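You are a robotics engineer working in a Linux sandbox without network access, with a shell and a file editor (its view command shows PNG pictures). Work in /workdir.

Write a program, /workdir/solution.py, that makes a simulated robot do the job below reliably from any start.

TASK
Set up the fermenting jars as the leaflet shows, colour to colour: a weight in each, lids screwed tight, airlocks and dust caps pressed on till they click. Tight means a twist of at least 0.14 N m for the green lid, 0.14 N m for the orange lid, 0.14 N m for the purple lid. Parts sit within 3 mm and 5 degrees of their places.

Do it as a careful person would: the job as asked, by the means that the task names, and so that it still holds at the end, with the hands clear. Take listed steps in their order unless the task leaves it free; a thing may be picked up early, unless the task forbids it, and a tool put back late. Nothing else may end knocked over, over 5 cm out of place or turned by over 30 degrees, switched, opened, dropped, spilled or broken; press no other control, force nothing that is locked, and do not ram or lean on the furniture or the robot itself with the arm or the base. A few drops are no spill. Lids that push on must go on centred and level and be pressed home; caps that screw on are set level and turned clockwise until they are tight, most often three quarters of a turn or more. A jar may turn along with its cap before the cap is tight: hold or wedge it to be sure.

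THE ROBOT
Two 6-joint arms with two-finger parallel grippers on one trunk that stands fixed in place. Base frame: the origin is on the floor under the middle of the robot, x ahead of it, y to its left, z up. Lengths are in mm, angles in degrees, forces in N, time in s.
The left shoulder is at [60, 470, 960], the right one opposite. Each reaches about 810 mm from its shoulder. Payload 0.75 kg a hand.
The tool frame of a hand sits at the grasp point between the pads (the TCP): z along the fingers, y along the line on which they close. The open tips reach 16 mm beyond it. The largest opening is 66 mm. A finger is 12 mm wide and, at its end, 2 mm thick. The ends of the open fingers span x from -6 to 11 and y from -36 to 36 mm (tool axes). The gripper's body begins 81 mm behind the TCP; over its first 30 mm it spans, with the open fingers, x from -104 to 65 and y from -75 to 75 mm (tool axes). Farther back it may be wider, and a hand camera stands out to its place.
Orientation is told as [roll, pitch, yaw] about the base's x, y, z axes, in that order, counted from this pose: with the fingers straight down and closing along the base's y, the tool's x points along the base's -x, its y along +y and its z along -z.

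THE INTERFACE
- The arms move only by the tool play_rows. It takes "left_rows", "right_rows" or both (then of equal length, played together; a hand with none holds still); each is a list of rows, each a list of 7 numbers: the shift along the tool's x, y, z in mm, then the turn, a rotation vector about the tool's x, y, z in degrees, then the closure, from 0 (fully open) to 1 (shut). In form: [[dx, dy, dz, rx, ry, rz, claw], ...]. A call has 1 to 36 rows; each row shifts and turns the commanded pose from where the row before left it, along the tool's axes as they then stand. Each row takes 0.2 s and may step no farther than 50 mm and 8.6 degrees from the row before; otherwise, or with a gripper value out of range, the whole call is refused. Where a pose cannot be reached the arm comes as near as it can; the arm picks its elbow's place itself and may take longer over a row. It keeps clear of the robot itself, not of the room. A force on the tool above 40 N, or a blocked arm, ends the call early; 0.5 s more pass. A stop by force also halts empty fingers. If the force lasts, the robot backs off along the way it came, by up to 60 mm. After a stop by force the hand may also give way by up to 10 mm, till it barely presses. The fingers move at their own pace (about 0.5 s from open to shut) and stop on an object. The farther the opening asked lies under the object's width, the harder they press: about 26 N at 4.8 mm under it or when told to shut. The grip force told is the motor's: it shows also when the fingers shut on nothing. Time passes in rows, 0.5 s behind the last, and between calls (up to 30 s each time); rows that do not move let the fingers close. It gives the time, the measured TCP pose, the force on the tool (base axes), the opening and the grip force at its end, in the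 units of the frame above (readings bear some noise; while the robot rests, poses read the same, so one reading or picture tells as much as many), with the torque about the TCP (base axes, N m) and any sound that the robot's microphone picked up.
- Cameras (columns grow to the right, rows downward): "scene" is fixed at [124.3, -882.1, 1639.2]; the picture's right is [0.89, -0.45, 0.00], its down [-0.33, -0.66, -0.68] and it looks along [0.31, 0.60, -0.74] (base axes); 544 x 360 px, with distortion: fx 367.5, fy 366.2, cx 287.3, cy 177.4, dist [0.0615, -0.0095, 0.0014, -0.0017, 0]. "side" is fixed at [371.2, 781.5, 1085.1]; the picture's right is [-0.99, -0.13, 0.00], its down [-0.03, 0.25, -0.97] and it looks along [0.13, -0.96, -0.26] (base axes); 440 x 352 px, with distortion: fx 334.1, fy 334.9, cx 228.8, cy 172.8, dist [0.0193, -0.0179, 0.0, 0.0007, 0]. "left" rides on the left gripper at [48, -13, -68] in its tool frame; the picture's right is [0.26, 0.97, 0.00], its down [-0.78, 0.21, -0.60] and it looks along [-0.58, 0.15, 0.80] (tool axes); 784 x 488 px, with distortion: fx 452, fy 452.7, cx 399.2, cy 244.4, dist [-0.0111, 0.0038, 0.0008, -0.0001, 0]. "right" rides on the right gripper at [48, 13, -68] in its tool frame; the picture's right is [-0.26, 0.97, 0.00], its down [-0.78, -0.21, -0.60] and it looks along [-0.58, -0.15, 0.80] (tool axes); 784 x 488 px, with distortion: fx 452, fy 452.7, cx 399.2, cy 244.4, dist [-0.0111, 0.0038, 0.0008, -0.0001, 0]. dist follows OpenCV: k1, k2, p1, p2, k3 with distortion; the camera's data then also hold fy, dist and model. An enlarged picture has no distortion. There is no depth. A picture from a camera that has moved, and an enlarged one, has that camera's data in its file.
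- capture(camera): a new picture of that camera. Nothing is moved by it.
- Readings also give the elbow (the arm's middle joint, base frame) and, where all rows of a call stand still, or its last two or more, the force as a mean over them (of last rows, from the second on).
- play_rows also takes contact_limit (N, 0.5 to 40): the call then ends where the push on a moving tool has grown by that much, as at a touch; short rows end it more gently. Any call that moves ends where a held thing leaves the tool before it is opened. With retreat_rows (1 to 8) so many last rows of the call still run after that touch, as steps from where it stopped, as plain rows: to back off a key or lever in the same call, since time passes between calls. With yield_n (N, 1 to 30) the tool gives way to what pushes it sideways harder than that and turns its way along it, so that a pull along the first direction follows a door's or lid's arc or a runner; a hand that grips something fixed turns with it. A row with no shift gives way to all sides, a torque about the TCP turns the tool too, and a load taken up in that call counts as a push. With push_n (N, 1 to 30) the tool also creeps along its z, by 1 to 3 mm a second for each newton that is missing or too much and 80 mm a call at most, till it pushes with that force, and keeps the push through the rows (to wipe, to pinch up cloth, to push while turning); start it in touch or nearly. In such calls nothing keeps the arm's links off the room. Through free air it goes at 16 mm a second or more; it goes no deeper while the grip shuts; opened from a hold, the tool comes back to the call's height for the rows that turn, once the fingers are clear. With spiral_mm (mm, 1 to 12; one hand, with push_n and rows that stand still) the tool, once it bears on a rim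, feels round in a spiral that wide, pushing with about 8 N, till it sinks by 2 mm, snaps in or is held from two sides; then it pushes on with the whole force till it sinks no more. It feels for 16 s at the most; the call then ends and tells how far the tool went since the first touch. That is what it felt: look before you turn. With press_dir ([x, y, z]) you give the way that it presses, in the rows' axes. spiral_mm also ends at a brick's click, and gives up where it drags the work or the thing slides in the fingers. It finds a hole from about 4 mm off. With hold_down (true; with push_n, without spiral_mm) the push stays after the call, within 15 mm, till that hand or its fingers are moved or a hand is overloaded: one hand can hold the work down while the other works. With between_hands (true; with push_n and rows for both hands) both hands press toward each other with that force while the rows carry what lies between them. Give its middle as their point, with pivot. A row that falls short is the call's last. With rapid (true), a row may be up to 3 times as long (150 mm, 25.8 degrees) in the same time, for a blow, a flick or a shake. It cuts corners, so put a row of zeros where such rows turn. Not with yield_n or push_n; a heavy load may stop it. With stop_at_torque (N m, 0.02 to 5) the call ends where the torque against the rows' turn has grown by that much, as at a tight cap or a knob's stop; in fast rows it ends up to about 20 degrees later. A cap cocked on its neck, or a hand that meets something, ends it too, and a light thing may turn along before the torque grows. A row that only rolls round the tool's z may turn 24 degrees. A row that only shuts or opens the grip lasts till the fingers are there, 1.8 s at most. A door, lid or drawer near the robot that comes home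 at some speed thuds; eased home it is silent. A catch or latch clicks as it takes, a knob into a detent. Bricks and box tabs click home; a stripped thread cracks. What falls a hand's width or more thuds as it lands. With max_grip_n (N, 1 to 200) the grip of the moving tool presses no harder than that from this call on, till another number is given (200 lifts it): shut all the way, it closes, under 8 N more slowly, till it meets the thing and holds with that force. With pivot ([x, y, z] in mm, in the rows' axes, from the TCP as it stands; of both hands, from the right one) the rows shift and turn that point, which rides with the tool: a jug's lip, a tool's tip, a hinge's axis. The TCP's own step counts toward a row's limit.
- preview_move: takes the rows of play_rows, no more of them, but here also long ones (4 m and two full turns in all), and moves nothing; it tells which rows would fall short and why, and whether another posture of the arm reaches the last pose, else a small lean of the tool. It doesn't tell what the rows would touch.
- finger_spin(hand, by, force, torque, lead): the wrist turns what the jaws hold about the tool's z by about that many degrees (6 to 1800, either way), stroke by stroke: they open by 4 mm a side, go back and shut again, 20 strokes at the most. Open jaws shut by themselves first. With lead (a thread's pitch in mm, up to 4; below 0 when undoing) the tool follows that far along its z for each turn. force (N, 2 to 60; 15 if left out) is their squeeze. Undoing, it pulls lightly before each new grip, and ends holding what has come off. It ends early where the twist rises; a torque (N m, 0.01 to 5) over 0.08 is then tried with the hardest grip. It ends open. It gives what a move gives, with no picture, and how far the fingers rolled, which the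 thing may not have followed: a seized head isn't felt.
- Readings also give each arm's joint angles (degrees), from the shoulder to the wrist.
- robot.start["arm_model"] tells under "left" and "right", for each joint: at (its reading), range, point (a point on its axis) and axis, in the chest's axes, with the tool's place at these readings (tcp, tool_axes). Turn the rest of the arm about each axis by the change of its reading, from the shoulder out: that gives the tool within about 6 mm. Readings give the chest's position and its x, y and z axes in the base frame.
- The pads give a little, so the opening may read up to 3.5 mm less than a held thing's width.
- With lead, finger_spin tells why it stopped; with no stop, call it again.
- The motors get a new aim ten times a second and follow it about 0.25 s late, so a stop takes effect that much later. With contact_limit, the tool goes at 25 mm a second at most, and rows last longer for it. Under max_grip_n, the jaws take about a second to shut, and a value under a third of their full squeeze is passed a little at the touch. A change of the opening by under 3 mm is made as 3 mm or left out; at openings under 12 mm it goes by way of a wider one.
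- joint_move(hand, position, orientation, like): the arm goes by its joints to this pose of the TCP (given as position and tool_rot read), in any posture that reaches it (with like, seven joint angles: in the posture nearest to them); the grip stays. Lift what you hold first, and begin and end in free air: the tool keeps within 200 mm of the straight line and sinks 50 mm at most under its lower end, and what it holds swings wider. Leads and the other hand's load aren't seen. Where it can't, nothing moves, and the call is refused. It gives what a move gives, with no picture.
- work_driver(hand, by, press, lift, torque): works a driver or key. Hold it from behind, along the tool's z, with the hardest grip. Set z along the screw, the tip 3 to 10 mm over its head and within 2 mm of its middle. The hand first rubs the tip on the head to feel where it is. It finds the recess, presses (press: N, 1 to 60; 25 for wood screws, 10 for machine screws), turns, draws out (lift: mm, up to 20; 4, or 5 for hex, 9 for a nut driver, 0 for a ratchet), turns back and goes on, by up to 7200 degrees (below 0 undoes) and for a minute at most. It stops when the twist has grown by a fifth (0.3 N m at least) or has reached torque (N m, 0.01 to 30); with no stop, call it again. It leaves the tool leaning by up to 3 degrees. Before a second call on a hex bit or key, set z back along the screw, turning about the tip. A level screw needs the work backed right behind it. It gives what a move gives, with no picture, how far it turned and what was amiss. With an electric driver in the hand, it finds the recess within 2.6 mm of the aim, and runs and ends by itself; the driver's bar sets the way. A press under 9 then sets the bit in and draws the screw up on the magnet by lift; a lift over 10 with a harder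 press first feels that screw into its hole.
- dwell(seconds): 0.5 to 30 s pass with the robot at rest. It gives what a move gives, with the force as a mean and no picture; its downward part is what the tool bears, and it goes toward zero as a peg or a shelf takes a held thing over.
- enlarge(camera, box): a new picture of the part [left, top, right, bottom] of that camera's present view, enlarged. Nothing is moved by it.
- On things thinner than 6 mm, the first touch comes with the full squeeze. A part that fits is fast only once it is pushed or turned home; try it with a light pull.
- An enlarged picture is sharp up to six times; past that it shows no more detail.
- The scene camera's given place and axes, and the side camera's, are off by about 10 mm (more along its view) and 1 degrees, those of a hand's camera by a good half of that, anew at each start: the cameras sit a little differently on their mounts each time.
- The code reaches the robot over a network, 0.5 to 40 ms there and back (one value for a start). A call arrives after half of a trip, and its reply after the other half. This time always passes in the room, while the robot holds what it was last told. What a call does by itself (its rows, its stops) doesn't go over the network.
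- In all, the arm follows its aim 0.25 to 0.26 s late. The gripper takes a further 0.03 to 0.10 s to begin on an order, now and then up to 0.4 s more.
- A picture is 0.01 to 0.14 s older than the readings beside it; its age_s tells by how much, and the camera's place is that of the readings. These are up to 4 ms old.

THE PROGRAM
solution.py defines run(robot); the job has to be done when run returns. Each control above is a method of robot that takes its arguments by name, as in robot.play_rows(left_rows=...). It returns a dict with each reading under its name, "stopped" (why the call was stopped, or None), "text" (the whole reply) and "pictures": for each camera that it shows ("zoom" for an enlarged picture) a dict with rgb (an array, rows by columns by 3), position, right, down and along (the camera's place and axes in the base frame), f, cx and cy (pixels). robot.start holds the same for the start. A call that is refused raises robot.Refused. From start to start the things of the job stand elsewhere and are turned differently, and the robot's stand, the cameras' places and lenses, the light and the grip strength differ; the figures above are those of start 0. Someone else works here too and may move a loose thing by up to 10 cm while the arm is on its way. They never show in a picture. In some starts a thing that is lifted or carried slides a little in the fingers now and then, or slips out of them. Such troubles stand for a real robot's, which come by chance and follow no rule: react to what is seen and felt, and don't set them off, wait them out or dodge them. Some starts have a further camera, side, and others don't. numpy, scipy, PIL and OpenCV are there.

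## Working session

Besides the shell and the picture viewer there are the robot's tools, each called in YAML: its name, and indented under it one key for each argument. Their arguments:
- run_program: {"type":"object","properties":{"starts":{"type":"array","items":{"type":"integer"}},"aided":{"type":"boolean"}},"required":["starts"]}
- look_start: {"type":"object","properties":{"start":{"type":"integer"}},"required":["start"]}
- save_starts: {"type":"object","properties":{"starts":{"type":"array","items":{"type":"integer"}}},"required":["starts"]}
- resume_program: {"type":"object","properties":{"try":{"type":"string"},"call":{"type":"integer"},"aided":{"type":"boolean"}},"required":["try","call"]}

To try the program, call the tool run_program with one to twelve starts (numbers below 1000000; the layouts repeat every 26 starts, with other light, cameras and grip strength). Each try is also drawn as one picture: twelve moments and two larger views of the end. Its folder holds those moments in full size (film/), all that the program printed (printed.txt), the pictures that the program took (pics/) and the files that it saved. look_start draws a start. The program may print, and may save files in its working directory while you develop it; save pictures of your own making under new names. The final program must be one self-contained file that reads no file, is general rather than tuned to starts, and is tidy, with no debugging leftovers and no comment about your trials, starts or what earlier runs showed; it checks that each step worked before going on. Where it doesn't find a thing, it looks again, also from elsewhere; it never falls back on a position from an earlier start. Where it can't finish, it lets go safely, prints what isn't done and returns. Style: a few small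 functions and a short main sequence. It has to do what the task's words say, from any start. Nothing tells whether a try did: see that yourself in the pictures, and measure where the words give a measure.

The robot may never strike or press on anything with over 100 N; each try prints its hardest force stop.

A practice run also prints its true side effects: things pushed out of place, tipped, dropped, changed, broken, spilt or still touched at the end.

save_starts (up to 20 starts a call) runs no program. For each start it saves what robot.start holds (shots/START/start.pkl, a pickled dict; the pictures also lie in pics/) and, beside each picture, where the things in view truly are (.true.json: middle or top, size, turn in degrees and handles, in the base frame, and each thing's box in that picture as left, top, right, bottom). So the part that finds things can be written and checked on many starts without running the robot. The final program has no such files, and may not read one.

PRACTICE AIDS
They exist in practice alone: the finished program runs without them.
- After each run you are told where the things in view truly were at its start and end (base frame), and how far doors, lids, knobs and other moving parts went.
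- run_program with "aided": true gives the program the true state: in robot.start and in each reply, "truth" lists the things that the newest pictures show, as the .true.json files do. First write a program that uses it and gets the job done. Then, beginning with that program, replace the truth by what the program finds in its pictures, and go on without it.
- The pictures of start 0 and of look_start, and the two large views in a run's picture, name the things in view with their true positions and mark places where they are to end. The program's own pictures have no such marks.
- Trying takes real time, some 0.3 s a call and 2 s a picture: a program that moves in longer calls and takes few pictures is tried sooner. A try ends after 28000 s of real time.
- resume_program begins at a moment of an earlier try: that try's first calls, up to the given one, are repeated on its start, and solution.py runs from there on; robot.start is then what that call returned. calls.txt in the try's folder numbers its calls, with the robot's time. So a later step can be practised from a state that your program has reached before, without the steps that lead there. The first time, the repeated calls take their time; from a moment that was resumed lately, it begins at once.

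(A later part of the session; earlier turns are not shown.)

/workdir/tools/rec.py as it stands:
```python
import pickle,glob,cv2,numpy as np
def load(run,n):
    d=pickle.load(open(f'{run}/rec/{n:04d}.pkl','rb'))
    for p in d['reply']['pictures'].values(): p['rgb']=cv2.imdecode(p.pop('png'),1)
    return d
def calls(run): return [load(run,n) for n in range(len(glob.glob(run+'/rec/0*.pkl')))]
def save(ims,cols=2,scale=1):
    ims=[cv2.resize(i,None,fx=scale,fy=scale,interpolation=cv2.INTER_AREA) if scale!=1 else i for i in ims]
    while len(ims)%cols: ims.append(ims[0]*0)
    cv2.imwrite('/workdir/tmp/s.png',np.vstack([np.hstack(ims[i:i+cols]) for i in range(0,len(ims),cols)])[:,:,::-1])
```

run_program:
  starts: [196,197,198,199,200,201,202,203,204,205,206,207]

```text
start 196: the program ran to its end; ended at 1215 s after 681 calls; force stops 0; side effects: none; picture: runs/042_start196/film.png
truly, at the start (base frame, mm): jar holder middle [608.0, -51.0, 755.0], turned -80.0 degrees; cabbage jar middle [601.0, 330.0, 795.0], turned -115.0 degrees; pickle weight middle [436.0, 37.0, 753.0], turned -125.0 degrees; carrot jar middle [668.0, 202.0, 795.0], turned -84.0 degrees; pickle weight middle [468.0, -50.0, 753.0], turned -103.0 degrees; beetroot jar middle [551.0, 217.0, 795.0], turned -77.0 degrees; pickle weight middle [471.0, -137.0, 753.0], turned -94.0 degrees; green lid middle [460.0, -351.0, 754.0], turned -92.0 degrees; green airlock middle [671.0, -376.0, 782.0], turned -86.0 degrees; green dust cap middle [459.0, 327.0, 749.0], turned -117.0 degrees; orange lid middle [575.0, -282.0, 754.0], turned -72.0 degrees; orange airlock middle [676.0, -441.0, 782.0], turned -86.0 degrees; orange dust cap middle [382.0, 113.0, 749.0], turned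 -119.0 degrees; purple lid middle [399.0, -191.0, 754.0], turned -93.0 degrees; purple airlock middle [666.0, -312.0, 782.0], turned -86.0 degrees; purple dust cap middle [346.0, 194.0, 749.0], turned -80.0 degrees
truly, at the end (base frame, mm): jar holder middle [609.0, -47.0, 755.0], turned -81.0 degrees; cabbage jar middle [593.0, 48.0, 801.0], turned 155.0 degrees; pickle weight middle [623.0, -141.0, 841.0], turned -146.0 degrees; carrot jar middle [609.0, -48.0, 801.0], turned -120.0 degrees; pickle weight middle [590.0, 47.0, 841.0], turned -18.0 degrees; beetroot jar middle [624.0, -142.0, 801.0], turned -155.0 degrees; pickle weight middle [608.0, -49.0, 841.0], turned -99.0 degrees; green lid middle [593.0, 48.0, 857.0], turned 121.0 degrees; green airlock middle [593.0, 48.0, 893.0], turned -26.0 degrees; green dust cap middle [593.0, 48.0, 925.0], turned -172.0 degrees; orange lid middle [609.0, -48.0, 857.0], turned 141.0 degrees; orange airlock middle [609.0, -48.0, 893.0], turned -28.0 degrees; orange dust cap middle [609.0, -48.0, 925.0], turned -114.0 degrees; purple lid middle [624.0, -142.0, 857.0], turned 101.0 degrees; purple airlock middle [624.0, -142.0, 893.0], turned -49.0 degrees; purple dust cap middle [624.0, -142.0, 925.0], turned -43.0 degrees

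start 197: the program ran to its end; ended at 1354 s after 725 calls; force stops 0; side effects: none; picture: runs/042_start197/film.png
truly, at the start (base frame, mm): jar holder middle [601.0, -128.0, 755.0], turned -84.0 degrees; cabbage jar middle [560.0, 167.0, 795.0], turned -108.0 degrees; pickle weight middle [420.0, -70.0, 753.0], turned -62.0 degrees; carrot jar middle [663.0, 120.0, 795.0], turned -122.0 degrees; pickle weight middle [488.0, -148.0, 753.0], turned -109.0 degrees; beetroot jar middle [570.0, 80.0, 795.0], turned -90.0 degrees; pickle weight middle [494.0, -277.0, 753.0], turned -99.0 degrees; green lid middle [342.0, -398.0, 754.0], turned -95.0 degrees; green airlock middle [789.0, -325.0, 782.0], turned -88.0 degrees; green dust cap middle [357.0, 74.0, 749.0], turned -91.0 degrees; orange lid middle [626.0, -413.0, 754.0], turned -117.0 degrees; orange airlock middle [791.0, -390.0, 782.0], turned -88.0 degrees; orange dust cap middle [423.0, 9.0, 749.0], turned -113.0 degrees; purple lid middle [532.0, -404.0, 754.0], turned -107.0 degrees; purple airlock middle [787.0, -260.0, 782.0], turned -88.0 degrees; purple dust cap middle [424.0, 148.0, 749.0], turned -61.0 degrees
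truly, at the end (base frame, mm): jar holder middle [602.0, -122.0, 755.0], turned -84.0 degrees; cabbage jar middle [591.0, -26.0, 801.0], turned -169.0 degrees; pickle weight middle [608.0, -217.0, 841.0], turned -173.0 degrees; carrot jar middle [600.0, -121.0, 801.0], turned -119.0 degrees; pickle weight middle [599.0, -122.0, 841.0], turned -110.0 degrees; beetroot jar middle [610.0, -218.0, 801.0], turned 177.0 degrees; pickle weight middle [590.0, -26.0, 841.0], turned -101.0 degrees; green lid middle [591.0, -26.0, 857.0], turned 93.0 degrees; green airlock middle [591.0, -26.0, 893.0], turned -43.0 degrees; green dust cap middle [591.0, -26.0, 925.0], turned -56.0 degrees; orange lid middle [600.0, -121.0, 857.0], turned 81.0 degrees; orange airlock middle [600.0, -121.0, 893.0], turned -68.0 degrees; orange dust cap middle [600.0, -121.0, 925.0], turned -36.0 degrees; purple lid middle [610.0, -218.0, 857.0], turned 110.0 degrees; purple airlock middle [610.0, -218.0, 893.0], turned -77.0 degrees; purple dust cap middle [610.0, -218.0, 925.0], turned -40.0 degrees

start 198: the program ran to its end; ended at 1353 s after 735 calls; force stops 0; side effects: none; picture: runs/042_start198/film.png
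truly, at the start (base frame, mm): jar holder middle [626.0, -140.0, 755.0], turned -69.0 degrees; cabbage jar middle [568.0, 194.0, 795.0], turned -93.0 degrees; pickle weight middle [439.0, -69.0, 753.0], turned -78.0 degrees; carrot jar middle [656.0, 133.0, 795.0], turned -98.0 degrees; pickle weight middle [444.0, -156.0, 753.0], turned -117.0 degrees; beetroot jar middle [560.0, 98.0, 795.0], turned -99.0 degrees; pickle weight middle [482.0, -247.0, 753.0], turned -95.0 degrees; green lid middle [387.0, -379.0, 754.0], turned -105.0 degrees; green airlock middle [698.0, -457.0, 782.0], turned -85.0 degrees; green dust cap middle [472.0, 196.0, 749.0], turned -121.0 degrees; orange lid middle [582.0, -415.0, 754.0], turned -91.0 degrees; orange airlock middle [704.0, -521.0, 782.0], turned -85.0 degrees; orange dust cap middle [456.0, 29.0, 749.0], turned -118.0 degrees; purple lid middle [356.0, -289.0, 754.0], turned -94.0 degrees; purple airlock middle [692.0, -392.0, 782.0], turned -85.0 degrees; purple dust cap middle [340.0, 38.0, 749.0], turned -67.0 degrees
truly, at the end (base frame, mm): jar holder middle [628.0, -138.0, 755.0], turned -69.0 degrees; cabbage jar middle [593.0, -49.0, 801.0], turned -122.0 degrees; pickle weight middle [623.0, -138.0, 841.0], turned -167.0 degrees; carrot jar middle [626.0, -138.0, 801.0], turned -74.0 degrees; pickle weight middle [660.0, -230.0, 841.0], turned 160.0 degrees; beetroot jar middle [661.0, -229.0, 801.0], turned -132.0 degrees; pickle weight middle [591.0, -50.0, 841.0], turned -56.0 degrees; green lid middle [593.0, -49.0, 857.0], turned 112.0 degrees; green airlock middle [593.0, -49.0, 893.0], turned -5.0 degrees; green dust cap middle [593.0, -49.0, 925.0], turned -121.0 degrees; orange lid middle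 [626.0, -138.0, 857.0], turned 125.0 degrees; orange airlock middle [626.0, -138.0, 893.0], turned -8.0 degrees; orange dust cap middle [626.0, -138.0, 925.0], turned -43.0 degrees; purple lid middle [661.0, -229.0, 857.0], turned 106.0 degrees; purple airlock middle [661.0, -229.0, 893.0], turned -27.0 degrees; purple dust cap middle [661.0, -229.0, 925.0], turned -14.0 degrees

start 199: the program ran to its end; ended at 1365 s after 741 calls; force stops 0; side effects: none; picture: runs/042_start199/film.png
truly, at the start (base frame, mm): jar holder middle [633.0, -148.0, 755.0], turned -88.0 degrees; cabbage jar middle [543.0, 181.0, 795.0], turned -64.0 degrees; pickle weight middle [474.0, -54.0, 753.0], turned -90.0 degrees; carrot jar middle [663.0, 190.0, 795.0], turned -58.0 degrees; pickle weight middle [540.0, -235.0, 753.0], turned -102.0 degrees; beetroot jar middle [612.0, 63.0, 795.0], turned -89.0 degrees; pickle weight middle [443.0, -187.0, 753.0], turned -91.0 degrees; green lid middle [360.0, -398.0, 754.0], turned -112.0 degrees; green airlock middle [763.0, -424.0, 782.0], turned -109.0 degrees; green dust cap middle [349.0, 97.0, 749.0], turned -103.0 degrees; orange lid middle [585.0, -378.0, 754.0], turned -83.0 degrees; orange airlock middle [742.0, -486.0, 782.0], turned -109.0 degrees; orange dust cap middle [483.0, 49.0, 749.0], turned -90.0 degrees; purple lid middle [442.0, -295.0, 754.0], turned -68.0 degrees; purple airlock middle [784.0, -363.0, 782.0], turned -109.0 degrees; purple dust cap middle [417.0, 85.0, 749.0], turned -111.0 degrees
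truly, at the end (base frame, mm): jar holder middle [632.0, -137.0, 755.0], turned -89.0 degrees; cabbage jar middle [629.0, -41.0, 801.0], turned -98.0 degrees; pickle weight middle [632.0, -232.0, 841.0], turned -18.0 degrees; carrot jar middle [631.0, -136.0, 801.0], turned -69.0 degrees; pickle weight middle [628.0, -41.0, 841.0], turned -80.0 degrees; beetroot jar middle [633.0, -233.0, 801.0], turned -170.0 degrees; pickle weight middle [630.0, -137.0, 841.0], turned 169.0 degrees; green lid middle [629.0, -41.0, 857.0], turned 88.0 degrees; green airlock middle [629.0, -41.0, 893.0], turned -50.0 degrees; green dust cap middle [629.0, -41.0, 925.0], turned -71.0 degrees; orange lid middle [631.0, -136.0, 857.0], turned 126.0 degrees; orange airlock middle [631.0, -136.0, 893.0], turned -59.0 degrees; orange dust cap middle [631.0, -136.0, 925.0], turned -64.0 degrees; purple lid middle [633.0, -233.0, 857.0], turned 133.0 degrees; purple airlock middle [633.0, -233.0, 893.0], turned -50.0 degrees; purple dust cap middle [633.0, -233.0, 925.0], turned -87.0 degrees
fit_one: the left arm was stopped: stopped in row 8 (left hand): the held thing left the tool; the commanded pose is now the measured one

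start 200: the program ran to its end; ended at 1340 s after 736 calls; force stops 0; side effects: none; picture: runs/042_start200/film.png
truly, at the start (base frame, mm): jar holder middle [622.0, -60.0, 755.0], turned -110.0 degrees; cabbage jar middle [555.0, 329.0, 795.0], turned -74.0 degrees; pickle weight middle [465.0, 37.0, 753.0], turned -67.0 degrees; carrot jar middle [687.0, 194.0, 795.0], turned -91.0 degrees; pickle weight middle [446.0, -56.0, 753.0], turned -109.0 degrees; beetroot jar middle [533.0, 172.0, 795.0], turned -84.0 degrees; pickle weight middle [419.0, -138.0, 753.0], turned -84.0 degrees; green lid middle [547.0, -361.0, 754.0], turned -110.0 degrees; green airlock middle [700.0, -353.0, 782.0], turned -102.0 degrees; green dust cap middle [348.0, 194.0, 749.0], turned -86.0 degrees; orange lid middle [589.0, -270.0, 754.0], turned -90.0 degrees; orange airlock middle [686.0, -417.0, 782.0], turned -102.0 degrees; orange dust cap middle [461.0, 124.0, 749.0], turned -89.0 degrees; purple lid middle [369.0, -214.0, 754.0], turned -100.0 degrees; purple airlock middle [714.0, -289.0, 782.0], turned -102.0 degrees; purple dust cap middle [459.0, 265.0, 749.0], turned -100.0 degrees
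truly, at the end (base frame, mm): jar holder middle [622.0, -58.0, 755.0], turned -109.0 degrees; cabbage jar middle [652.0, 32.0, 801.0], turned 168.0 degrees; pickle weight middle [590.0, -149.0, 841.0], turned 133.0 degrees; carrot jar middle [621.0, -57.0, 801.0], turned -154.0 degrees; pickle weight middle [651.0, 33.0, 841.0], turned 132.0 degrees; beetroot jar middle [589.0, -149.0, 801.0], turned -118.0 degrees; pickle weight middle [619.0, -58.0, 841.0], turned 138.0 degrees; green lid middle [652.0, 32.0, 857.0], turned 71.0 degrees; green airlock middle [652.0, 32.0, 893.0], turned -62.0 degrees; green dust cap middle [652.0, 32.0, 925.0], turned -74.0 degrees; orange lid middle [621.0, -57.0, 857.0], turned 94.0 degrees; orange airlock middle [621.0, -57.0, 893.0], turned -80.0 degrees; orange dust cap middle [621.0, -57.0, 925.0], turned -124.0 degrees; purple lid middle [589.0, -149.0, 857.0], turned 61.0 degrees; purple airlock middle [589.0, -149.0, 893.0], turned -93.0 degrees; purple dust cap middle [589.0, -149.0, 925.0], turned -176.0 degrees
fit_one: the green jar has slipped in the fingers

start 201: the program ran to its end; ended at 1108 s after 610 calls; force stops 0; side effects: none; picture: runs/042_start201/film.png
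truly, at the start (base frame, mm): jar holder middle [575.0, -134.0, 755.0], turned -94.0 degrees; cabbage jar middle [550.0, 223.0, 795.0], turned -72.0 degrees; pickle weight middle [406.0, -132.0, 753.0], turned -106.0 degrees; carrot jar middle [678.0, 162.0, 795.0], turned -57.0 degrees; pickle weight middle [472.0, -157.0, 753.0], turned -78.0 degrees; beetroot jar middle [543.0, 115.0, 795.0], turned -104.0 degrees; pickle weight middle [477.0, -256.0, 753.0], turned -83.0 degrees; green lid middle [400.0, -443.0, 754.0], turned -52.0 degrees; green airlock middle [769.0, -374.0, 782.0], turned -121.0 degrees; green dust cap middle [464.0, 237.0, 749.0], turned -99.0 degrees; orange lid middle [644.0, -383.0, 754.0], turned -68.0 degrees; orange airlock middle [736.0, -430.0, 782.0], turned -121.0 degrees; orange dust cap middle [452.0, -25.0, 749.0], turned -118.0 degrees; purple lid middle [471.0, -345.0, 754.0], turned -72.0 degrees; purple airlock middle [802.0, -319.0, 782.0], turned -121.0 degrees; purple dust cap middle [453.0, 119.0, 749.0], turned -100.0 degrees
truly, at the end (base frame, mm): jar holder middle [366.0, -77.0, 755.0], turned -90.0 degrees; cabbage jar middle [365.0, 19.0, 801.0], turned -110.0 degrees; pickle weight middle [366.0, -76.0, 841.0], turned -132.0 degrees; carrot jar middle [365.0, -76.0, 801.0], turned -105.0 degrees; pickle weight middle [365.0, 19.0, 841.0], turned -86.0 degrees; beetroot jar middle [366.0, -171.0, 801.0], turned -165.0 degrees; pickle weight middle [365.0, -170.0, 841.0], turned -79.0 degrees; green lid middle [365.0, 19.0, 857.0], turned -178.0 degrees; green airlock middle [365.0, 19.0, 893.0], turned -70.0 degrees; green dust cap middle [464.0, 237.0, 749.0], turned -99.0 degrees; orange lid middle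 [365.0, -76.0, 857.0], turned 122.0 degrees; orange airlock middle [365.0, -76.0, 893.0], turned -71.0 degrees; orange dust cap middle [475.0, -8.0, 749.0], turned -115.0 degrees; purple lid middle [366.0, -171.0, 857.0], turned 122.0 degrees; purple airlock middle [366.0, -171.0, 893.0], turned -108.0 degrees; purple dust cap middle [453.0, 119.0, 749.0], turned -100.0 degrees
fit_one: the purple airlock is no longer in its place
fit_one: the purple airlock is no longer in its place
fit_one: the purple airlock is no longer in its place
fit_one: the purple airlock is no longer in its place
fit_one: the purple airlock is no longer in its place
fit_one: the purple airlock is no longer in its place
Not done: purple dust cap, orange dust cap, green dust cap, holder back in its place

start 202: the program ran to its end; ended at 1270 s after 691 calls; force stops 0; side effects: none; picture: runs/042_start202/film.png
truly, at the start (base frame, mm): jar holder middle [583.0, -46.0, 755.0], turned -101.0 degrees; cabbage jar middle [539.0, 293.0, 795.0], turned -84.0 degrees; pickle weight middle [422.0, 47.0, 753.0], turned -103.0 degrees; carrot jar middle [683.0, 217.0, 795.0], turned -82.0 degrees; pickle weight middle [443.0, -70.0, 753.0], turned -92.0 degrees; beetroot jar middle [557.0, 200.0, 795.0], turned -103.0 degrees; pickle weight middle [466.0, -175.0, 753.0], turned -106.0 degrees; green lid middle [575.0, -385.0, 754.0], turned -77.0 degrees; green airlock middle [743.0, -333.0, 782.0], turned -61.0 degrees; green dust cap middle [394.0, 285.0, 749.0], turned -111.0 degrees; orange lid middle [568.0, -256.0, 754.0], turned -86.0 degrees; orange airlock middle [774.0, -390.0, 782.0], turned -61.0 degrees; orange dust cap middle [416.0, 118.0, 749.0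], turned -79.0 degrees; purple lid middle [380.0, -194.0, 754.0], turned -79.0 degrees; purple airlock middle [711.0, -276.0, 782.0], turned -61.0 degrees; purple dust cap middle [481.0, 162.0, 749.0], turned -87.0 degrees
truly, at the end (base frame, mm): jar holder middle [583.0, -40.0, 755.0], turned -101.0 degrees; cabbage jar middle [600.0, 54.0, 801.0], turned 172.0 degrees; pickle weight middle [563.0, -134.0, 841.0], turned -133.0 degrees; carrot jar middle [582.0, -40.0, 801.0], turned -138.0 degrees; pickle weight middle [582.0, -39.0, 841.0], turned 156.0 degrees; beetroot jar middle [564.0, -135.0, 801.0], turned 142.0 degrees; pickle weight middle [600.0, 54.0, 841.0], turned 159.0 degrees; green lid middle [600.0, 54.0, 857.0], turned 126.0 degrees; green airlock middle [600.0, 54.0, 893.0], turned -63.0 degrees; green dust cap middle [600.0, 54.0, 925.0], turned -103.0 degrees; orange lid middle [582.0, -40.0, 857.0], turned 111.0 degrees; orange airlock middle [582.0, -40.0, 893.0], turned -46.0 degrees; orange dust cap middle [582.0, -40.0, 925.0], turned -95.0 degrees; purple lid middle [564.0, -135.0, 857.0], turned 65.0 degrees; purple airlock middle [564.0, -135.0, 893.0], turned -44.0 degrees; purple dust cap middle [564.0, -135.0, 925.0], turned -86.0 degrees

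start 203: the program ran to its end; ended at 1267 s after 695 calls; force stops 0; side effects: none; picture: runs/042_start203/film.png
truly, at the start (base frame, mm): jar holder middle [600.0, -125.0, 755.0], turned -99.0 degrees; cabbage jar middle [565.0, 181.0, 795.0], turned -67.0 degrees; pickle weight middle [468.0, -42.0, 753.0], turned -75.0 degrees; carrot jar middle [677.0, 172.0, 795.0], turned -82.0 degrees; pickle weight middle [460.0, -117.0, 753.0], turned -71.0 degrees; beetroot jar middle [602.0, 77.0, 795.0], turned -88.0 degrees; pickle weight middle [462.0, -229.0, 753.0], turned -83.0 degrees; green lid middle [573.0, -513.0, 754.0], turned -72.0 degrees; green airlock middle [741.0, -347.0, 782.0], turned -88.0 degrees; green dust cap middle [463.0, 243.0, 749.0], turned -99.0 degrees; orange lid middle [575.0, -385.0, 754.0], turned -75.0 degrees; orange airlock middle [743.0, -412.0, 782.0], turned -88.0 degrees; orange dust cap middle [380.0, -57.0, 749.0], turned -65.0 degrees; purple lid middle [413.0, -364.0, 754.0], turned -56.0 degrees; purple airlock middle [739.0, -282.0, 782.0], turned -88.0 degrees; purple dust cap middle [383.0, 60.0, 749.0], turned -63.0 degrees
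truly, at the end (base frame, mm): jar holder middle [600.0, -115.0, 755.0], turned -99.0 degrees; cabbage jar middle [614.0, -21.0, 801.0], turned -113.0 degrees; pickle weight middle [584.0, -209.0, 841.0], turned -131.0 degrees; carrot jar middle [599.0, -116.0, 801.0], turned -118.0 degrees; pickle weight middle [598.0, -116.0, 841.0], turned 158.0 degrees; beetroot jar middle [585.0, -210.0, 801.0], turned 174.0 degrees; pickle weight middle [614.0, -22.0, 841.0], turned -56.0 degrees; green lid middle [614.0, -21.0, 857.0], turned 136.0 degrees; green airlock middle [614.0, -21.0, 893.0], turned -67.0 degrees; green dust cap middle [614.0, -21.0, 925.0], turned -103.0 degrees; orange lid middle [599.0, -116.0, 857.0], turned 143.0 degrees; orange airlock middle [599.0, -116.0, 893.0], turned -51.0 degrees; orange dust cap middle [599.0, -116.0, 925.0], turned -27.0 degrees; purple lid middle [585.0, -210.0, 857.0], turned 121.0 degrees; purple airlock middle [585.0, -210.0, 893.0], turned -101.0 degrees; purple dust cap middle [585.0, -210.0, 925.0], turned -46.0 degrees

start 204: the program ran to its end; ended at 1303 s after 731 calls; force stops 0; side effects: none; picture: runs/042_start204/film.png
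truly, at the start (base frame, mm): jar holder middle [632.0, -162.0, 755.0], turned -105.0 degrees; cabbage jar middle [537.0, 162.0, 795.0], turned -93.0 degrees; pickle weight middle [448.0, -67.0, 753.0], turned -60.0 degrees; carrot jar middle [658.0, 145.0, 795.0], turned -106.0 degrees; pickle weight middle [479.0, -138.0, 753.0], turned -105.0 degrees; beetroot jar middle [555.0, 62.0, 795.0], turned -86.0 degrees; pickle weight middle [460.0, -276.0, 753.0], turned -90.0 degrees; green lid middle [458.0, -498.0, 754.0], turned -90.0 degrees; green airlock middle [781.0, -433.0, 782.0], turned -93.0 degrees; green dust cap middle [519.0, 246.0, 749.0], turned -65.0 degrees; orange lid middle [571.0, -376.0, 754.0], turned -85.0 degrees; orange airlock middle [777.0, -498.0, 782.0], turned -93.0 degrees; orange dust cap middle [357.0, -23.0, 749.0], turned -97.0 degrees; purple lid middle [470.0, -367.0, 754.0], turned -54.0 degrees; purple airlock middle [785.0, -369.0, 782.0], turned -93.0 degrees; purple dust cap middle [417.0, 98.0, 749.0], turned -111.0 degrees
truly, at the end (base frame, mm): jar holder middle [633.0, -149.0, 755.0], turned -105.0 degrees; cabbage jar middle [656.0, -56.0, 801.0], turned -143.0 degrees; pickle weight middle [605.0, -241.0, 841.0], turned 176.0 degrees; carrot jar middle [631.0, -149.0, 801.0], turned -139.0 degrees; pickle weight middle [630.0, -149.0, 841.0], turned -110.0 degrees; beetroot jar middle [607.0, -242.0, 801.0], turned -171.0 degrees; pickle weight middle [656.0, -56.0, 841.0], turned -84.0 degrees; green lid middle [656.0, -56.0, 857.0], turned 126.0 degrees; green airlock middle [656.0, -56.0, 893.0], turned -62.0 degrees; green dust cap middle [656.0, -56.0, 925.0], turned -109.0 degrees; orange lid middle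 [631.0, -149.0, 857.0], turned 115.0 degrees; orange airlock middle [631.0, -149.0, 893.0], turned -82.0 degrees; orange dust cap middle [631.0, -149.0, 925.0], turned -25.0 degrees; purple lid middle [607.0, -242.0, 857.0], turned 142.0 degrees; purple airlock middle [607.0, -242.0, 893.0], turned -92.0 degrees; purple dust cap middle [607.0, -242.0, 925.0], turned -115.0 degrees

start 205: the program ran to its end; ended at 1251 s after 689 calls; force stops 0; side effects: none; picture: runs/042_start205/film.png
truly, at the start (base frame, mm): jar holder middle [626.0, -128.0, 755.0], turned -86.0 degrees; cabbage jar middle [547.0, 213.0, 795.0], turned -65.0 degrees; pickle weight middle [400.0, -123.0, 753.0], turned -84.0 degrees; carrot jar middle [664.0, 106.0, 795.0], turned -83.0 degrees; pickle weight middle [477.0, -73.0, 753.0], turned -93.0 degrees; beetroot jar middle [574.0, 83.0, 795.0], turned -112.0 degrees; pickle weight middle [479.0, -266.0, 753.0], turned -110.0 degrees; green lid middle [362.0, -361.0, 754.0], turned -89.0 degrees; green airlock middle [742.0, -427.0, 782.0], turned -53.0 degrees; green dust cap middle [371.0, 132.0, 749.0], turned -91.0 degrees; orange lid middle [604.0, -379.0, 754.0], turned -97.0 degrees; orange airlock middle [781.0, -479.0, 782.0], turned -53.0 degrees; orange dust cap middle [473.0, 53.0, 749.0], turned -96.0 degrees; purple lid middle [366.0, -270.0, 754.0], turned -72.0 degrees; purple airlock middle [703.0, -376.0, 782.0], turned -53.0 degrees; purple dust cap middle [467.0, 113.0, 749.0], turned -97.0 degrees
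truly, at the end (base frame, mm): jar holder middle [625.0, -125.0, 755.0], turned -87.0 degrees; cabbage jar middle [618.0, -29.0, 801.0], turned -105.0 degrees; pickle weight middle [629.0, -219.0, 841.0], turned 144.0 degrees; carrot jar middle [624.0, -125.0, 801.0], turned -140.0 degrees; pickle weight middle [623.0, -125.0, 841.0], turned -114.0 degrees; beetroot jar middle [630.0, -221.0, 801.0], turned -153.0 degrees; pickle weight middle [619.0, -28.0, 841.0], turned -90.0 degrees; green lid middle [618.0, -29.0, 857.0], turned 60.0 degrees; green airlock middle [618.0, -29.0, 893.0], turned -8.0 degrees; green dust cap middle [618.0, -29.0, 925.0], turned -74.0 degrees; orange lid middle [624.0, -125.0, 857.0], turned 84.0 degrees; orange airlock middle [624.0, -125.0, 893.0], turned -16.0 degrees; orange dust cap middle [624.0, -125.0, 925.0], turned -47.0 degrees; purple lid middle [630.0, -221.0, 857.0], turned 81.0 degrees; purple airlock middle [630.0, -221.0, 893.0], turned -19.0 degrees; purple dust cap middle [630.0, -221.0, 925.0], turned -76.0 degrees

start 206: the program ran to its end; ended at 1263 s after 682 calls; force stops 0; side effects: none; picture: runs/042_start206/film.png
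truly, at the start (base frame, mm): jar holder middle [561.0, -150.0, 755.0], turned -88.0 degrees; cabbage jar middle [585.0, 229.0, 795.0], turned -117.0 degrees; pickle weight middle [441.0, -80.0, 753.0], turned -91.0 degrees; carrot jar middle [690.0, 146.0, 795.0], turned -83.0 degrees; pickle weight middle [433.0, -155.0, 753.0], turned -74.0 degrees; beetroot jar middle [600.0, 105.0, 795.0], turned -64.0 degrees; pickle weight middle [465.0, -283.0, 753.0], turned -89.0 degrees; green lid middle [446.0, -487.0, 754.0], turned -91.0 degrees; green airlock middle [703.0, -324.0, 782.0], turned -62.0 degrees; green dust cap middle [379.0, 122.0, 749.0], turned -79.0 degrees; orange lid middle [568.0, -408.0, 754.0], turned -67.0 degrees; orange airlock middle [734.0, -381.0, 782.0], turned -62.0 degrees; orange dust cap middle [455.0, 38.0, 749.0], turned -95.0 degrees; purple lid middle [468.0, -402.0, 754.0], turned -89.0 degrees; purple airlock middle [672.0, -267.0, 782.0], turned -62.0 degrees; purple dust cap middle [341.0, -1.0, 749.0], turned -68.0 degrees
truly, at the end (base frame, mm): jar holder middle [562.0, -148.0, 755.0], turned -88.0 degrees; cabbage jar middle [559.0, -51.0, 801.0], turned -169.0 degrees; pickle weight middle [564.0, -245.0, 841.0], turned 164.0 degrees; carrot jar middle [561.0, -147.0, 801.0], turned -172.0 degrees; pickle weight middle [558.0, -51.0, 841.0], turned 163.0 degrees; beetroot jar middle [564.0, -244.0, 801.0], turned -116.0 degrees; pickle weight middle [560.0, -146.0, 841.0], turned -68.0 degrees; green lid middle [559.0, -51.0, 857.0], turned 73.0 degrees; green airlock middle [559.0, -51.0, 893.0], turned -26.0 degrees; green dust cap middle [559.0, -51.0, 925.0], turned -56.0 degrees; orange lid middle [561.0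, -147.0, 857.0], turned 161.0 degrees; orange airlock middle [561.0, -147.0, 893.0], turned -14.0 degrees; orange dust cap middle [561.0, -147.0, 925.0], turned -67.0 degrees; purple lid middle [564.0, -244.0, 857.0], turned 126.0 degrees; purple airlock middle [564.0, -244.0, 893.0], turned -31.0 degrees; purple dust cap middle [564.0, -244.0, 925.0], turned -1.0 degrees

start 207: the program ran to its end; ended at 1360 s after 745 calls; force stops 0; side effects: none; picture: runs/042_start207/film.png
truly, at the start (base frame, mm): jar holder middle [599.0, -166.0, 755.0], turned -102.0 degrees; cabbage jar middle [548.0, 212.0, 795.0], turned -94.0 degrees; pickle weight middle [443.0, -62.0, 753.0], turned -89.0 degrees; carrot jar middle [662.0, 133.0, 795.0], turned -92.0 degrees; pickle weight middle [440.0, -154.0, 753.0], turned -105.0 degrees; beetroot jar middle [560.0, 83.0, 795.0], turned -70.0 degrees; pickle weight middle [431.0, -241.0, 753.0], turned -78.0 degrees; green lid middle [420.0, -472.0, 754.0], turned -118.0 degrees; green airlock middle [758.0, -455.0, 782.0], turned -90.0 degrees; green dust cap middle [394.0, 98.0, 749.0], turned -108.0 degrees; orange lid middle [629.0, -405.0, 754.0], turned -109.0 degrees; orange airlock middle [758.0, -520.0, 782.0], turned -90.0 degrees; orange dust cap middle [449.0, 18.0, 749.0], turned -65.0 degrees; purple lid middle [443.0, -381.0, 754.0], turned -85.0 degrees; purple airlock middle [759.0, -390.0, 782.0], turned -90.0 degrees; purple dust cap middle [460.0, 95.0, 749.0], turned -86.0 degrees
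truly, at the end (base frame, mm): jar holder middle [599.0, -159.0, 755.0], turned -102.0 degrees; cabbage jar middle [618.0, -65.0, 801.0], turned -165.0 degrees; pickle weight middle [595.0, -159.0, 841.0], turned 157.0 degrees; carrot jar middle [598.0, -159.0, 801.0], turned 168.0 degrees; pickle weight middle [576.0, -252.0, 841.0], turned 124.0 degrees; beetroot jar middle [577.0, -253.0, 801.0], turned -132.0 degrees; pickle weight middle [617.0, -64.0, 841.0], turned -76.0 degrees; green lid middle [618.0, -65.0, 857.0], turned 100.0 degrees; green airlock middle [618.0, -65.0, 893.0], turned -54.0 degrees; green dust cap middle [618.0, -65.0, 925.0], turned -116.0 degrees; orange lid middle [598.0, -159.0, 857.0], turned 99.0 degrees; orange airlock middle [598.0, -159.0, 893.0], turned -56.0 degrees; orange dust cap middle [598.0, -159.0, 925.0], turned -8.0 degrees; purple lid middle [577.0, -253.0, 857.0], turned 111.0 degrees; purple airlock middle [577.0, -253.0, 893.0], turned -84.0 degrees; purple dust cap middle [577.0, -253.0, 925.0], turned -69.0 degrees
```

```bash
cd /workdir
ls runs/042_start201/pics | grep png | tail -32 | tr '\n' ' '; ls tools; grep -c capture runs/042_start201/calls.txt; grep capture runs/042_start201/calls.txt | tail -30 | tr '\n' ';'
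```

```text
377_right.png 385_right.png 437_right.png 441_right.png 444_right.png 451_right.png 503_right.png 506_right.png 510_right.png 518_right.png 530_right.png 533_right.png 540_right.png 552_right.png 556_right.png 566_right.png 580_left.png 588_right.png 593_left.png 596_left.png 603_right.png 608_left.png 611_left.png 619_right.png 624_left.png 627_left.png 634_right.png 639_left.png 642_left.png 649_right.png 655_left.png 658_left.png ba.py
cover.py
drift.py
dumpcal.py
ed.py
errmodel.py
f2.py
finger0.py
finger1.py
fits.py
fr.py
fr2.py
fr3.py
fr4.py
fr5.py
fric.py
fric2.py
fric3.py
hold.py
kin.py
layouts.py
lg.sh
mkh.sh
moved.py
offl.py
other.py
ov.py
overview.py
plot.py
pnp.py
probe.sh
psh.py
rec.py
refit.py
scr.py
scr2.py
see.py
sheet.py
sim.py
simall.sh
slips.py
t1.py
t2.py
t3.py
t4.py
t5.py
t6.py
t7.py
t8.py
tw.py
tw2.py
tw3.py
tw4.py
tw5.py
wh.py
wts.py
wts2.py
wts3.py
wts4.py
wts5.py
wts6.py
wts7.py
wts8.py
wts9.py
92
394 700.4 s capture;397 706.2 s capture;400 711.5 s capture;407 724.2 s capture;457 822.7 s capture;460 830.4 s capture;463 838.3 s capture;471 855.5 s capture;483 874.7 s capture;486 880.3 s capture;492 894.5 s capture;504 916.0 s capture;508 926.4 s capture;517 945.6 s capture;531 971.6 s capture;538 983.9 s capture;543 992.0 s capture;546 997.5 s capture;553 1009.7 s capture;558 1017.8 s capture;561 1023.5 s capture;568 1035.7 s capture;573 1043.8 s capture;576 1049.5 s capture;583 1061.8 s capture;588 1069.9 s capture;591 1075.2 s capture;598 1087.5 s capture;603 1095.5 s capture;606 1100.9 s capture;
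```

```bash
cd /workdir && sed -n '1,/^def sightings_of/p' src/d_vision.py
```

```text
# ---------------------------------------------------------------- seeing

WORK_AREA = np.array([(250, -640), (900, 420)])
GOOD = 0.7   # share of an outline that has to be found
ROUGHLY_THERE = np.array([30, 30, 25, 5, 5, 1e-3])
STANDING = np.array([12, 12, 0.7, 0.3, 0.3, 3])
ASKEW = np.array([12, 12, 10, 8, 4, 3])
AROUND = [(0, 0, 0), (4, 0, 0), (-4, 0, 0), (0, 4, 0), (0, -4, 0)]


@dataclass
class Match:
    """An outline fitted to a picture: the pose, and the edge pixels found for its points."""
    pose: np.ndarray
    quality: float
    points: np.ndarray = None
    pixels: np.ndarray = None
    normals: np.ndarray = None
    weights: np.ndarray = None


class Camera:
    """What a hand's camera would see at some joint angles."""

    def __init__(self, arm, q, gap):
        self.arm, self.q, self.gap, self.lens = arm, q, gap, arm.optics
        self.free = np.ones(self.lens["rgb"].shape[:2], np.uint8)
        for side, n in product((-1, 1), range(len(FINGER) - 1)):
            corners = (FINGER[n:n + 2].reshape(-1, 3) + (0, gap / 2, 0)) * (1, side, 1)
            hull = cv2.convexHull(np.int32(self.pixels(inv(arm.lens()), corners).clip(-3000, 3000)))
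            cv2.fillPoly(self.free, [hull], 0)
            cv2.polylines(self.free, [hull], True, 0, 11)
        self.pose = arm.tool(q) @ arm.lens()

    def pixels(self, pose, points):
        """Where points appear that are given in a frame with this pose in the camera's."""
        lens, points = self.lens, apply(pose, points)
        x, y = (points[..., n] / np.maximum(points[..., 2], 1) for n in (0, 1))
        k1, k2, p1, p2 = lens["dist"][:4]
        r2 = np.minimum(x * x + y * y, 3)
        radial = 1 + k1 * r2 + k2 * r2 * r2
        x, y = x * radial + 2 * p1 * x * y + p2 * (r2 + 2 * x * x), y * radial + p1 * (r2 + 2 * y * y) + 2 * p2 * x * y
        return np.stack([x * lens["f"] + lens["cx"], y * lens["fy"] + lens["cy"]], -1)

    def shows(self, pixels):
        inside = (pixels > 3) & (pixels < np.array(self.free.shape[::-1]) - 4)
        return (sample(self.free, pixels) > 0) & inside.all(-1)

    def project(self, pose, outline):
        """The pixels of an outline's points and its outward normals in the picture."""
        pose, points = inv(self.pose) @ pose, outline[:, :3]
        pixels = self.pixels(pose, points)
        along, out = (self.pixels(pose, points + 1e-3 * outline[:, n:n + 3]) - pixels for n in (3, 6))
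        normals = along[:, ::-1] * (-1, 1) / (norm(along)[:, None] + 1e-12)
        return pixels, normals * np.sign((normals * out).sum(1))[:, None]

    def visible(self, thing, pose, others):
        """The part of the thing's outline that nothing hides, and what share of the sure edges that is."""
        eye = self.pose[:3, 3]
        outline = thing.kind.outline(apply(inv(pose), eye), thing)
        points = apply(pose, outline[:, :3])
        seen = self.shows(self.pixels(inv(self.pose), points))
        for other in others:
            allowed_for = other.kind is HOLDER or (thing.kind is HOLDER and other.seated)   # in the outline itself
            if other not in (thing, thing.on) and not allowed_for:
                foot = other.at if other.on is not self.arm else apply(self.arm.tool(self.q), other.local[:3, 3])
                seen &= ~hidden(points, eye, foot[:2], other.kind.radius + 1.5,
                                foot[2], foot[2] + other.kind.height + 1)
        sure = outline[:, 12] != FAINT
        return outline[seen], (seen & sure).sum() / max(sure.sum(), 1)


def sample(image, pixels):
    column, row = np.moveaxis(np.rint(pixels).astype(int), -1, 0)
    index = np.ravel_multi_index((row, column), image.shape[:2], mode="clip")
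    return image.reshape(-1, *image.shape[2:]).take(index, 0)


def paint_masks(rgb):
    """For each of the parts' colours, the pixels that may have it."""
    hue, saturation, value = np.moveaxis(cv2.cvtColor(rgb, cv2.COLOR_RGB2HSV), -1, 0)
    masks = {colour: (hue > low) & (hue < high) & (saturation > 0.2) & (value > 25)
             for colour, (low, high) in HUES.items()}
    around = cv2.resize(cv2.medianBlur(np.uint8(value[::4, ::4]), 41), value.shape[::-1])
    masks["white"] = (saturation < 0.25) & (value > np.minimum(1.12 * around, 240))
    return masks


class View(Camera):
    """A picture from a hand's camera."""

    def __init__(self, arm, rgb=None):
        super().__init__(arm, arm.q, arm.gap)
        if rgb is None:
            rgb = arm.robot.capture(camera=arm.side)["pictures"][arm.side]["rgb"]
        self.rgb = cv2.GaussianBlur(np.float32(rgb), (0, 0), 0.8)
        self.paint = paint_masks(self.rgb)
        self.slopes = np.stack(np.gradient(cv2.GaussianBlur(self.rgb, (0, 0), 3)[::2, ::2], axis=(1, 0)), -1) / 2

    def find_edges(self, pose, outline, reach):
        """For each point, the strongest fitting edge within reach pixels across the outline."""
        pixels, normals = self.project(pose, outline)
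        offsets = np.arange(-reach - 1.5, reach + 1.6, 0.5)
        probes = np.float32(pixels[:, None] + offsets[:, None] * normals[:, None])
        colours = cv2.remap(self.rgb, probes, None, cv2.INTER_LINEAR, borderMode=cv2.BORDER_REPLICATE)
        signal = (colours * outline[:, None, 9:12]).sum(2)
        drop, offsets = (signal[:, :-4] - signal[:, 4:]) / 2, offsets[2:-2]
        best = (drop * (1 - 0.4 * np.abs(offsets) / reach))[:, 1:-1].argmax(1) + 1
        before, peak, after = (drop[np.arange(len(best)), best + n] for n in (-1, 0, 1))
        offset = offsets[best] + 0.5 * np.clip((before - after) / (2 * (before - 2 * peak + after) - 1e-9), -1, 1)
        return pixels + offset[:, None] * normals, normals, np.clip(peak / 2 - 0.7, 0, 1)

    def misfit(self, pose_in_camera, match):
        return ((self.pixels(pose_in_camera, match.points) - match.pixels) * match.normals).sum(1)

    def fit(self, thing, guess, sigma, others=(), reaches=(9, 5, 3, 2)):
        """Fits the thing's outline, moving it from the guess by about sigma along and about its own axes."""
        pivot, to_camera, step = frame(UP * thing.kind.grip_z), inv(self.pose), np.zeros(6)
        moved = lambda step: guess @ nudged(pivot, step) @ inv(pivot)
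        sigma = sigma[[2, 1, 0, 5, 4, 3]] if thing.fallen else sigma
        zoom = max(1.0, 200 / norm(apply(to_camera @ guess, UP * thing.kind.paint_z)))
        for reach in np.round(zoom * np.array(reaches)):
            outline, _ = self.visible(thing, moved(step), others)
            if (outline[:, 12] != FAINT).sum() < 8:
                return Match(guess, 0.0)
            match = Match(None, 0.0, outline[:, :3], *self.find_edges(moved(step), outline, reach))
            step = solve(lambda x: self.misfit(to_camera @ moved(x), match), match.weights / 4 / zoom ** 2,
                         step, sigma, reach / 3)
        match.pose, role = moved(step), outline[:, 12]
        found = (np.abs(self.misfit(to_camera @ match.pose, match)) < 1.1 * zoom) & (match.weights > 0.1)
        if thing.colour in self.paint:
            found &= (role != PAINTED) | sample(self.paint[thing.colour], match.pixels - 3 * zoom * match.normals)
        match.quality = found[role != FAINT].mean()
        return match

    def best_fit(self, thing, shifts, sigma, others=()):
        """The first sure fit from the thing's supposed place moved by each of the shifts, or else the best one."""
        matches = []
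        for shift in shifts:
            matches.append(self.fit(thing, shifted(thing.pose, shift), sigma, others))
            if matches[-1].quality > 0.9:
                break
        return max(matches, key=lambda match: match.quality + 0.1 * (match is matches[0]))

    def seeds(self, thing):
        """Places on the table from which the thing would show its colour somewhere in the picture."""
        rows, columns = np.nonzero(cv2.erode(np.uint8(self.paint[thing.colour]) * self.free, np.ones((3, 3))))
        rays = np.column_stack([(columns - self.lens["cx"]) / self.lens["f"],
                                (rows - self.lens["cy"]) / self.lens["fy"], np.ones(len(rows))]) @ self.pose[:3, :3].T
        ranges = (thing.kind.rest_z + thing.kind.paint_z - self.pose[2, 3]) / np.minimum(rays[:, 2], -1e-3)
        spots = self.pose[:2, 3] + ranges[:, None] * rays[:, :2]
        spots = spots[(ranges * norm(rays) < 480) & (spots > WORK_AREA[0]).all(1) & (spots < WORK_AREA[1]).all(1)]
        cells, counts = np.unique(spots // 40 @ (1, 1j), return_counts=True)
        return [(cell.real * 40 + 20, cell.imag * 40 + 20, thing.kind.rest_z) for cell in cells[counts > 30]]

    def best_near(self, thing, seed):
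        """The score and pose at which the thing's outline best lies on the picture's edges, around a seed."""
        outline = thing.kind.outline(apply(inv(seed), self.pose[:3, 3]), thing)
        outline = outline[outline[:, 12] != FAINT][::2]
        shifts = np.mgrid[-32:33:4, -32:33:4, :1].reshape(3, -1).T
        pixels = self.pixels(inv(self.pose), apply(seed, outline[:, :3]) + shifts[:, None])
        mixes = outline[:, 9:12, None] * self.project(seed, outline)[1][:, None]
        drops = -np.einsum("spcd,pcd->sp", sample(self.slopes, pixels / 2), mixes)
        scores = np.clip(drops / 3, -0.5, 1) * self.shows(pixels)
        scores = scores.sum(1) / max(len(outline), 1) * (1.5 if thing.kind is HOLDER else 1)
        return scores.max(), shifted(seed, shifts[scores.argmax()])

    def detect(self, thing, sigma, others=()):
        """The poses, apart from the other things, at which a thing like this is in the picture, the surest first."""
        blocks = [footprint(other) for other in others if other.on is None and not thing.perched]
        apart = lambda point, by: all(block.distance(np.array(point)) > by for block in blocks)
        seeds = [seed for seed in self.seeds(thing) if apart(seed, -10)]
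        guesses = [upright(seed) for seed in seeds]
        if thing.perched:
            guesses, sigma = perches(thing), ASKEW
        elif thing.kind is HOLDER:
            seeds = seeds[::3] + ([] if thing.local is None else [thing.at])
            guesses = [upright(seed, yaw) for seed, yaw in product(seeds, range(-135, -44, 3))]
        elif thing.fallen:
            guesses = [lying(seed, heading) for seed, heading in product(seeds, range(0, 360, 10))]
        tried, matches = [], []
        for score, pose in sorted((self.best_near(thing, guess) for guess in guesses), key=lambda peak: -peak[0]):
            new = all(norm(pose[:3, 3] - other) > 12 for other in tried)
            if score > 0.35 and len(tried) < 5 and new and apart(pose[:3, 3], thing.kind.radius - 10):
                tried.append(pose[:3, 3])
                match = self.fit(thing, pose, sigma, reaches=(12, 8, 5, 3, 2))
                level = abs(match.pose[2, 3] - pose[2, 3]) < sigma[2] + 2
                sure = match.quality > (0.88 if thing.kind is HOLDER else GOOD)
                if sure and level and self.visible(thing, match.pose, ())[1] > enough(thing):
                    matches.append(match)
        return sorted(matches, key=lambda match: -match.quality)


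def enough(thing):
    """The share of a thing's outline that has to be in view to go by it."""
    return 0.3 if thing.kind is HOLDER else 0.55


def fit_mount(arm, views):
    """Finds where the camera truly sits on the hand from the open fingers' outline in its pictures."""
    view, outline = View(arm, np.mean([view.rgb for view in views], axis=0)), fingers_outline(views[0].gap)
    shifts = np.mgrid[-18:19:1.5, -13.5:14:1.5, -24:25:1.5].reshape(3, -1).T
    slopes = np.stack(np.gradient(cv2.GaussianBlur(view.rgb.mean(2), (0, 0), 5), axis=(1, 0)), -1)
    slopes = sample(slopes, view.pixels(inv(arm.mount), outline[:, :3] - shifts[:, None]))
    scores = np.tanh((slopes * view.project(arm.pose, outline)[1]).sum(2) / 3).sum(1)
    fits = []
    for shift in shifts[np.argsort(-scores)[:12]]:
        step = np.r_[shift, 0, 0, 0]
        for reach in (14, 7, 3, 2):
            match = Match(None, 0.0, outline[:, :3],
                          *view.find_edges(view.pose @ inv(nudged(arm.mount, step)), outline, reach))
            misfit = lambda x: view.misfit(inv(nudged(arm.mount, x)), match)
            step = solve(misfit, match.weights, step, [7, 7, 8, 0.6, 0.6, 0.6], reach / 3)
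        fits.append((match.weights @ np.exp(-misfit(step) ** 2), step))
    arm.mount = nudged(arm.mount, max(fits, key=lambda fit: fit[0])[1])
    for view in views:
        Camera.__init__(view, arm, view.q, view.gap)


ARM_ERRORS = np.r_[1.5, 1, 1, 3, 3, 3, 5, 5, 5, 0.5, 0.5, 0.5, 0.4, 0.3, 0.3, 0.4, 0.4, 0.4]


def adjust(arms, sightings, scales):
    """Fits the arms' errors and the things' places to all sightings (view, thing, match) at once."""
    things = list(dict.fromkeys(thing for _, thing, _ in sightings))
    views = list(dict.fromkeys(view for view, _, _ in sightings))
    weights = np.concatenate([match.weights / 3 for _, _, match in sightings])
    sigma = np.r_[ARM_ERRORS, ARM_ERRORS, np.ravel([(50, 50, 5 if thing.kind is HOLDER else 1e-3) for thing in things])]

    def unpack(x):
        steps = x[36:].reshape(-1, 3)
        return (dict(zip(arms, x[:36].reshape(2, 18))),
                {thing: nudged(thing.pose, np.r_[step[:2], 0, 0, 0, step[2]]) for thing, step in zip(things, steps)})

    def misfit(x):
        errors, poses = unpack(x)
        to_camera = {view: inv(view.arm.tool(view.q, errors[view.arm]) @ view.arm.lens(errors[view.arm]))
                     for view in views}
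        return np.concatenate([view.misfit(to_camera[view] @ poses[thing], match) for view, thing, match in sightings])

    x = np.r_[arms[0].errors, arms[1].errors, np.zeros(3 * len(things))]
    for scale in scales:
        x = solve(misfit, weights, x, sigma, scale)
    errors, poses = unpack(x)
    for arm in arms:
        arm.errors = errors[arm]
    for thing in things:
        thing.put(poses[thing], None)
    for view in views:
        view.pose = view.arm.tool(view.q) @ view.arm.lens()


def sightings_of(things, views, others):
```

```bash
cd /workdir && python3 -c "
from PIL import Image
P='runs/042_start201/pics/'
ims=[Image.open(P+n).convert('RGB') for n in ('580_left.png','588_right.png','593_left.png','596_left.png')]
s=Image.new('RGB',(1568,976))
for i,m in enumerate(ims): s.paste(m,((i%2)*784,(i//2)*488))
s.save('tmp/s.png')"; cat tools/offl.py | head -60; grep -h "SEE .* airlock" runs/03[12]_*/log.txt | awk '$0 ~ /at\[[ ]*3[0-9][0-9].* 8[56][0-9]/ {print $5}' | sort | uniq -c | tr '\n' ';'
```

```text
import sys,types,time; sys.path.insert(0,'/workdir/tools')
from rec import *
import os
SRC=os.environ.get('SRC','a_geometry b_arm c_things d_vision e_bench f_steps').split()
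exec(compile(''.join(open(f'/workdir/src/{n}.py').read() for n in SRC),'solution','exec'))
np.set_printoptions(precision=2,suppress=True,linewidth=220)
KINDS={'holder':HOLDER,'jar':JAR,'weight':WEIGHT,'lid':LID,'airlock':AIRLOCK,'cap':CAP}
def true_thing(t):
    n=t['name'].split(); col={'cabbage':'green','carrot':'orange','beetroot':'purple','pickle':'white','jar':'wood'}.get(n[0],n[0])
    return Thing(KINDS[n[-1]],col,None,upright([*t['centre'][:2],t['foot_top_z'][0]],t['yaw']))
def replay(run,upto=None):
    n=len(glob.glob(run+'/rec/0*.pkl')); rb=types.SimpleNamespace(start=load(run,0)['reply']); arms=[Arm(rb,'left'),Arm(rb,'right')]; views=[]
    for i in range(1,min(n,upto or n)):
        c=load(run,i); r=c['reply']
        if c['name']=='capture':
            rb.capture=lambda camera:r; v=View(arms[c['args']['camera']=='right']); v.truth=[true_thing(t) for t in r.get('truth',[])]; v.n=i; views.append(v)
        elif 'left_position' in r:
            for a in arms: a.read(r)
    return arms,views
def draw(im,view,thing,pose,others=(),col=(255,0,0)):
    E,_=view.visible(thing,pose,others)
    if len(E):
        for p in view.project(pose,E)[0]: cv2.circle(im,tuple(np.int32(p*16)),18,col,-1,cv2.LINE_AA,4)
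def scene(run,n):
    """view, things and arms as they were at capture n (needs SRC with e_bench)"""
    rb=types.SimpleNamespace(start=load(run,0)['reply']); b=Bench(rb); c=load(run,n); d=c['state']
    al=[b.holder]+b.parts+b.arms; ob=lambda i:None if i is None else al[i]
    for t,(l,on,done) in zip(al,d['things']): t.local,t.on,t.done=l,ob(on),done
    for t in al[:16]:
        if t.seated: t.on.bears.append(t)
    for a,v in zip(b.arms,d['arms']): vars(a).update(v); a.held=ob(v['held'])
    b.fixtures=[Block(*f) for f in d['fix']]; b.holder_place=d['place']
    arm=b.arms[c['args']['camera']=='right']; v=View(arm,c['reply']['pictures'][arm.side]['rgb']); v.raw=c['reply']['pictures'][arm.side]['rgb']; v.truth=c['reply'].get('truth'); v.G=d['G']
    return b,arm,v
def show_fit(v,thing,m,zoom=2,size=(392,244)):
    im=cv2.resize(v.raw,None,fx=zoom,fy=zoom,interpolation=cv2.INTER_CUBIC)
    if m.points is None: return cv2.resize(v.raw,size)
    P=v.pixels(inv(v.pose)@m.pose,m.points); bad=np.abs(v.misfit(inv(v.pose)@m.pose,m))>1.3
    for p,e,w,b in zip(P,m.pixels,m.weights,bad):
        cv2.circle(im,tuple(np.int32((p+.5)*zoom*16-8)),22,(255,0,0) if b else (0,0,255) if w<=.1 else (0,200,0),-1,cv2.LINE_AA,4)
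    lo,hi=P.min(0),P.max(0); c=(lo+hi)/2*zoom; r=max((hi-lo)[0]/size[0],(hi-lo)[1]/size[1])*zoom*1.3
    im=cv2.warpAffine(im,np.array([[1/r,0,size[0]/2-c[0]/r],[0,1/r,size[1]/2-c[1]/r]]),size,flags=cv2.INTER_AREA)
    cv2.putText(im,f'{thing.colour} {thing.kind.name} q{m.quality:.2f}',(5,14),0,0.45,(255,255,0),1); return im
def bench_at(run,n):
    """the bench as it was at the start of the step at call n"""
    run=run if run.startswith('/') else '/workdir/runs/'+run
    rb=types.SimpleNamespace(start=load(run,0)['reply']); b=Bench(rb); d=pickle.load(open(f'{run}/rec/state{n:04d}.pkl','rb'))
    al=[b.holder]+b.parts+b.arms; ob=lambda i:None if i is None else al[i]
    for t,(l,on,done) in zip(al,d['things']): t.local,t.on,t.done=l,ob(on),done
    for t in al[:16]:
        if t.seated: t.on.bears.append(t)
    for a,v in zip(b.arms,d['arms']): vars(a).update(v); a.held=ob(v['held'])
    b.fixtures=[Block(*f) for f in d['fix']]; b.holder_place=d['place']; b.busy=ob(d['busy']); return b
      1 q0.90;     18 q0.97;     51 q1.00;
```

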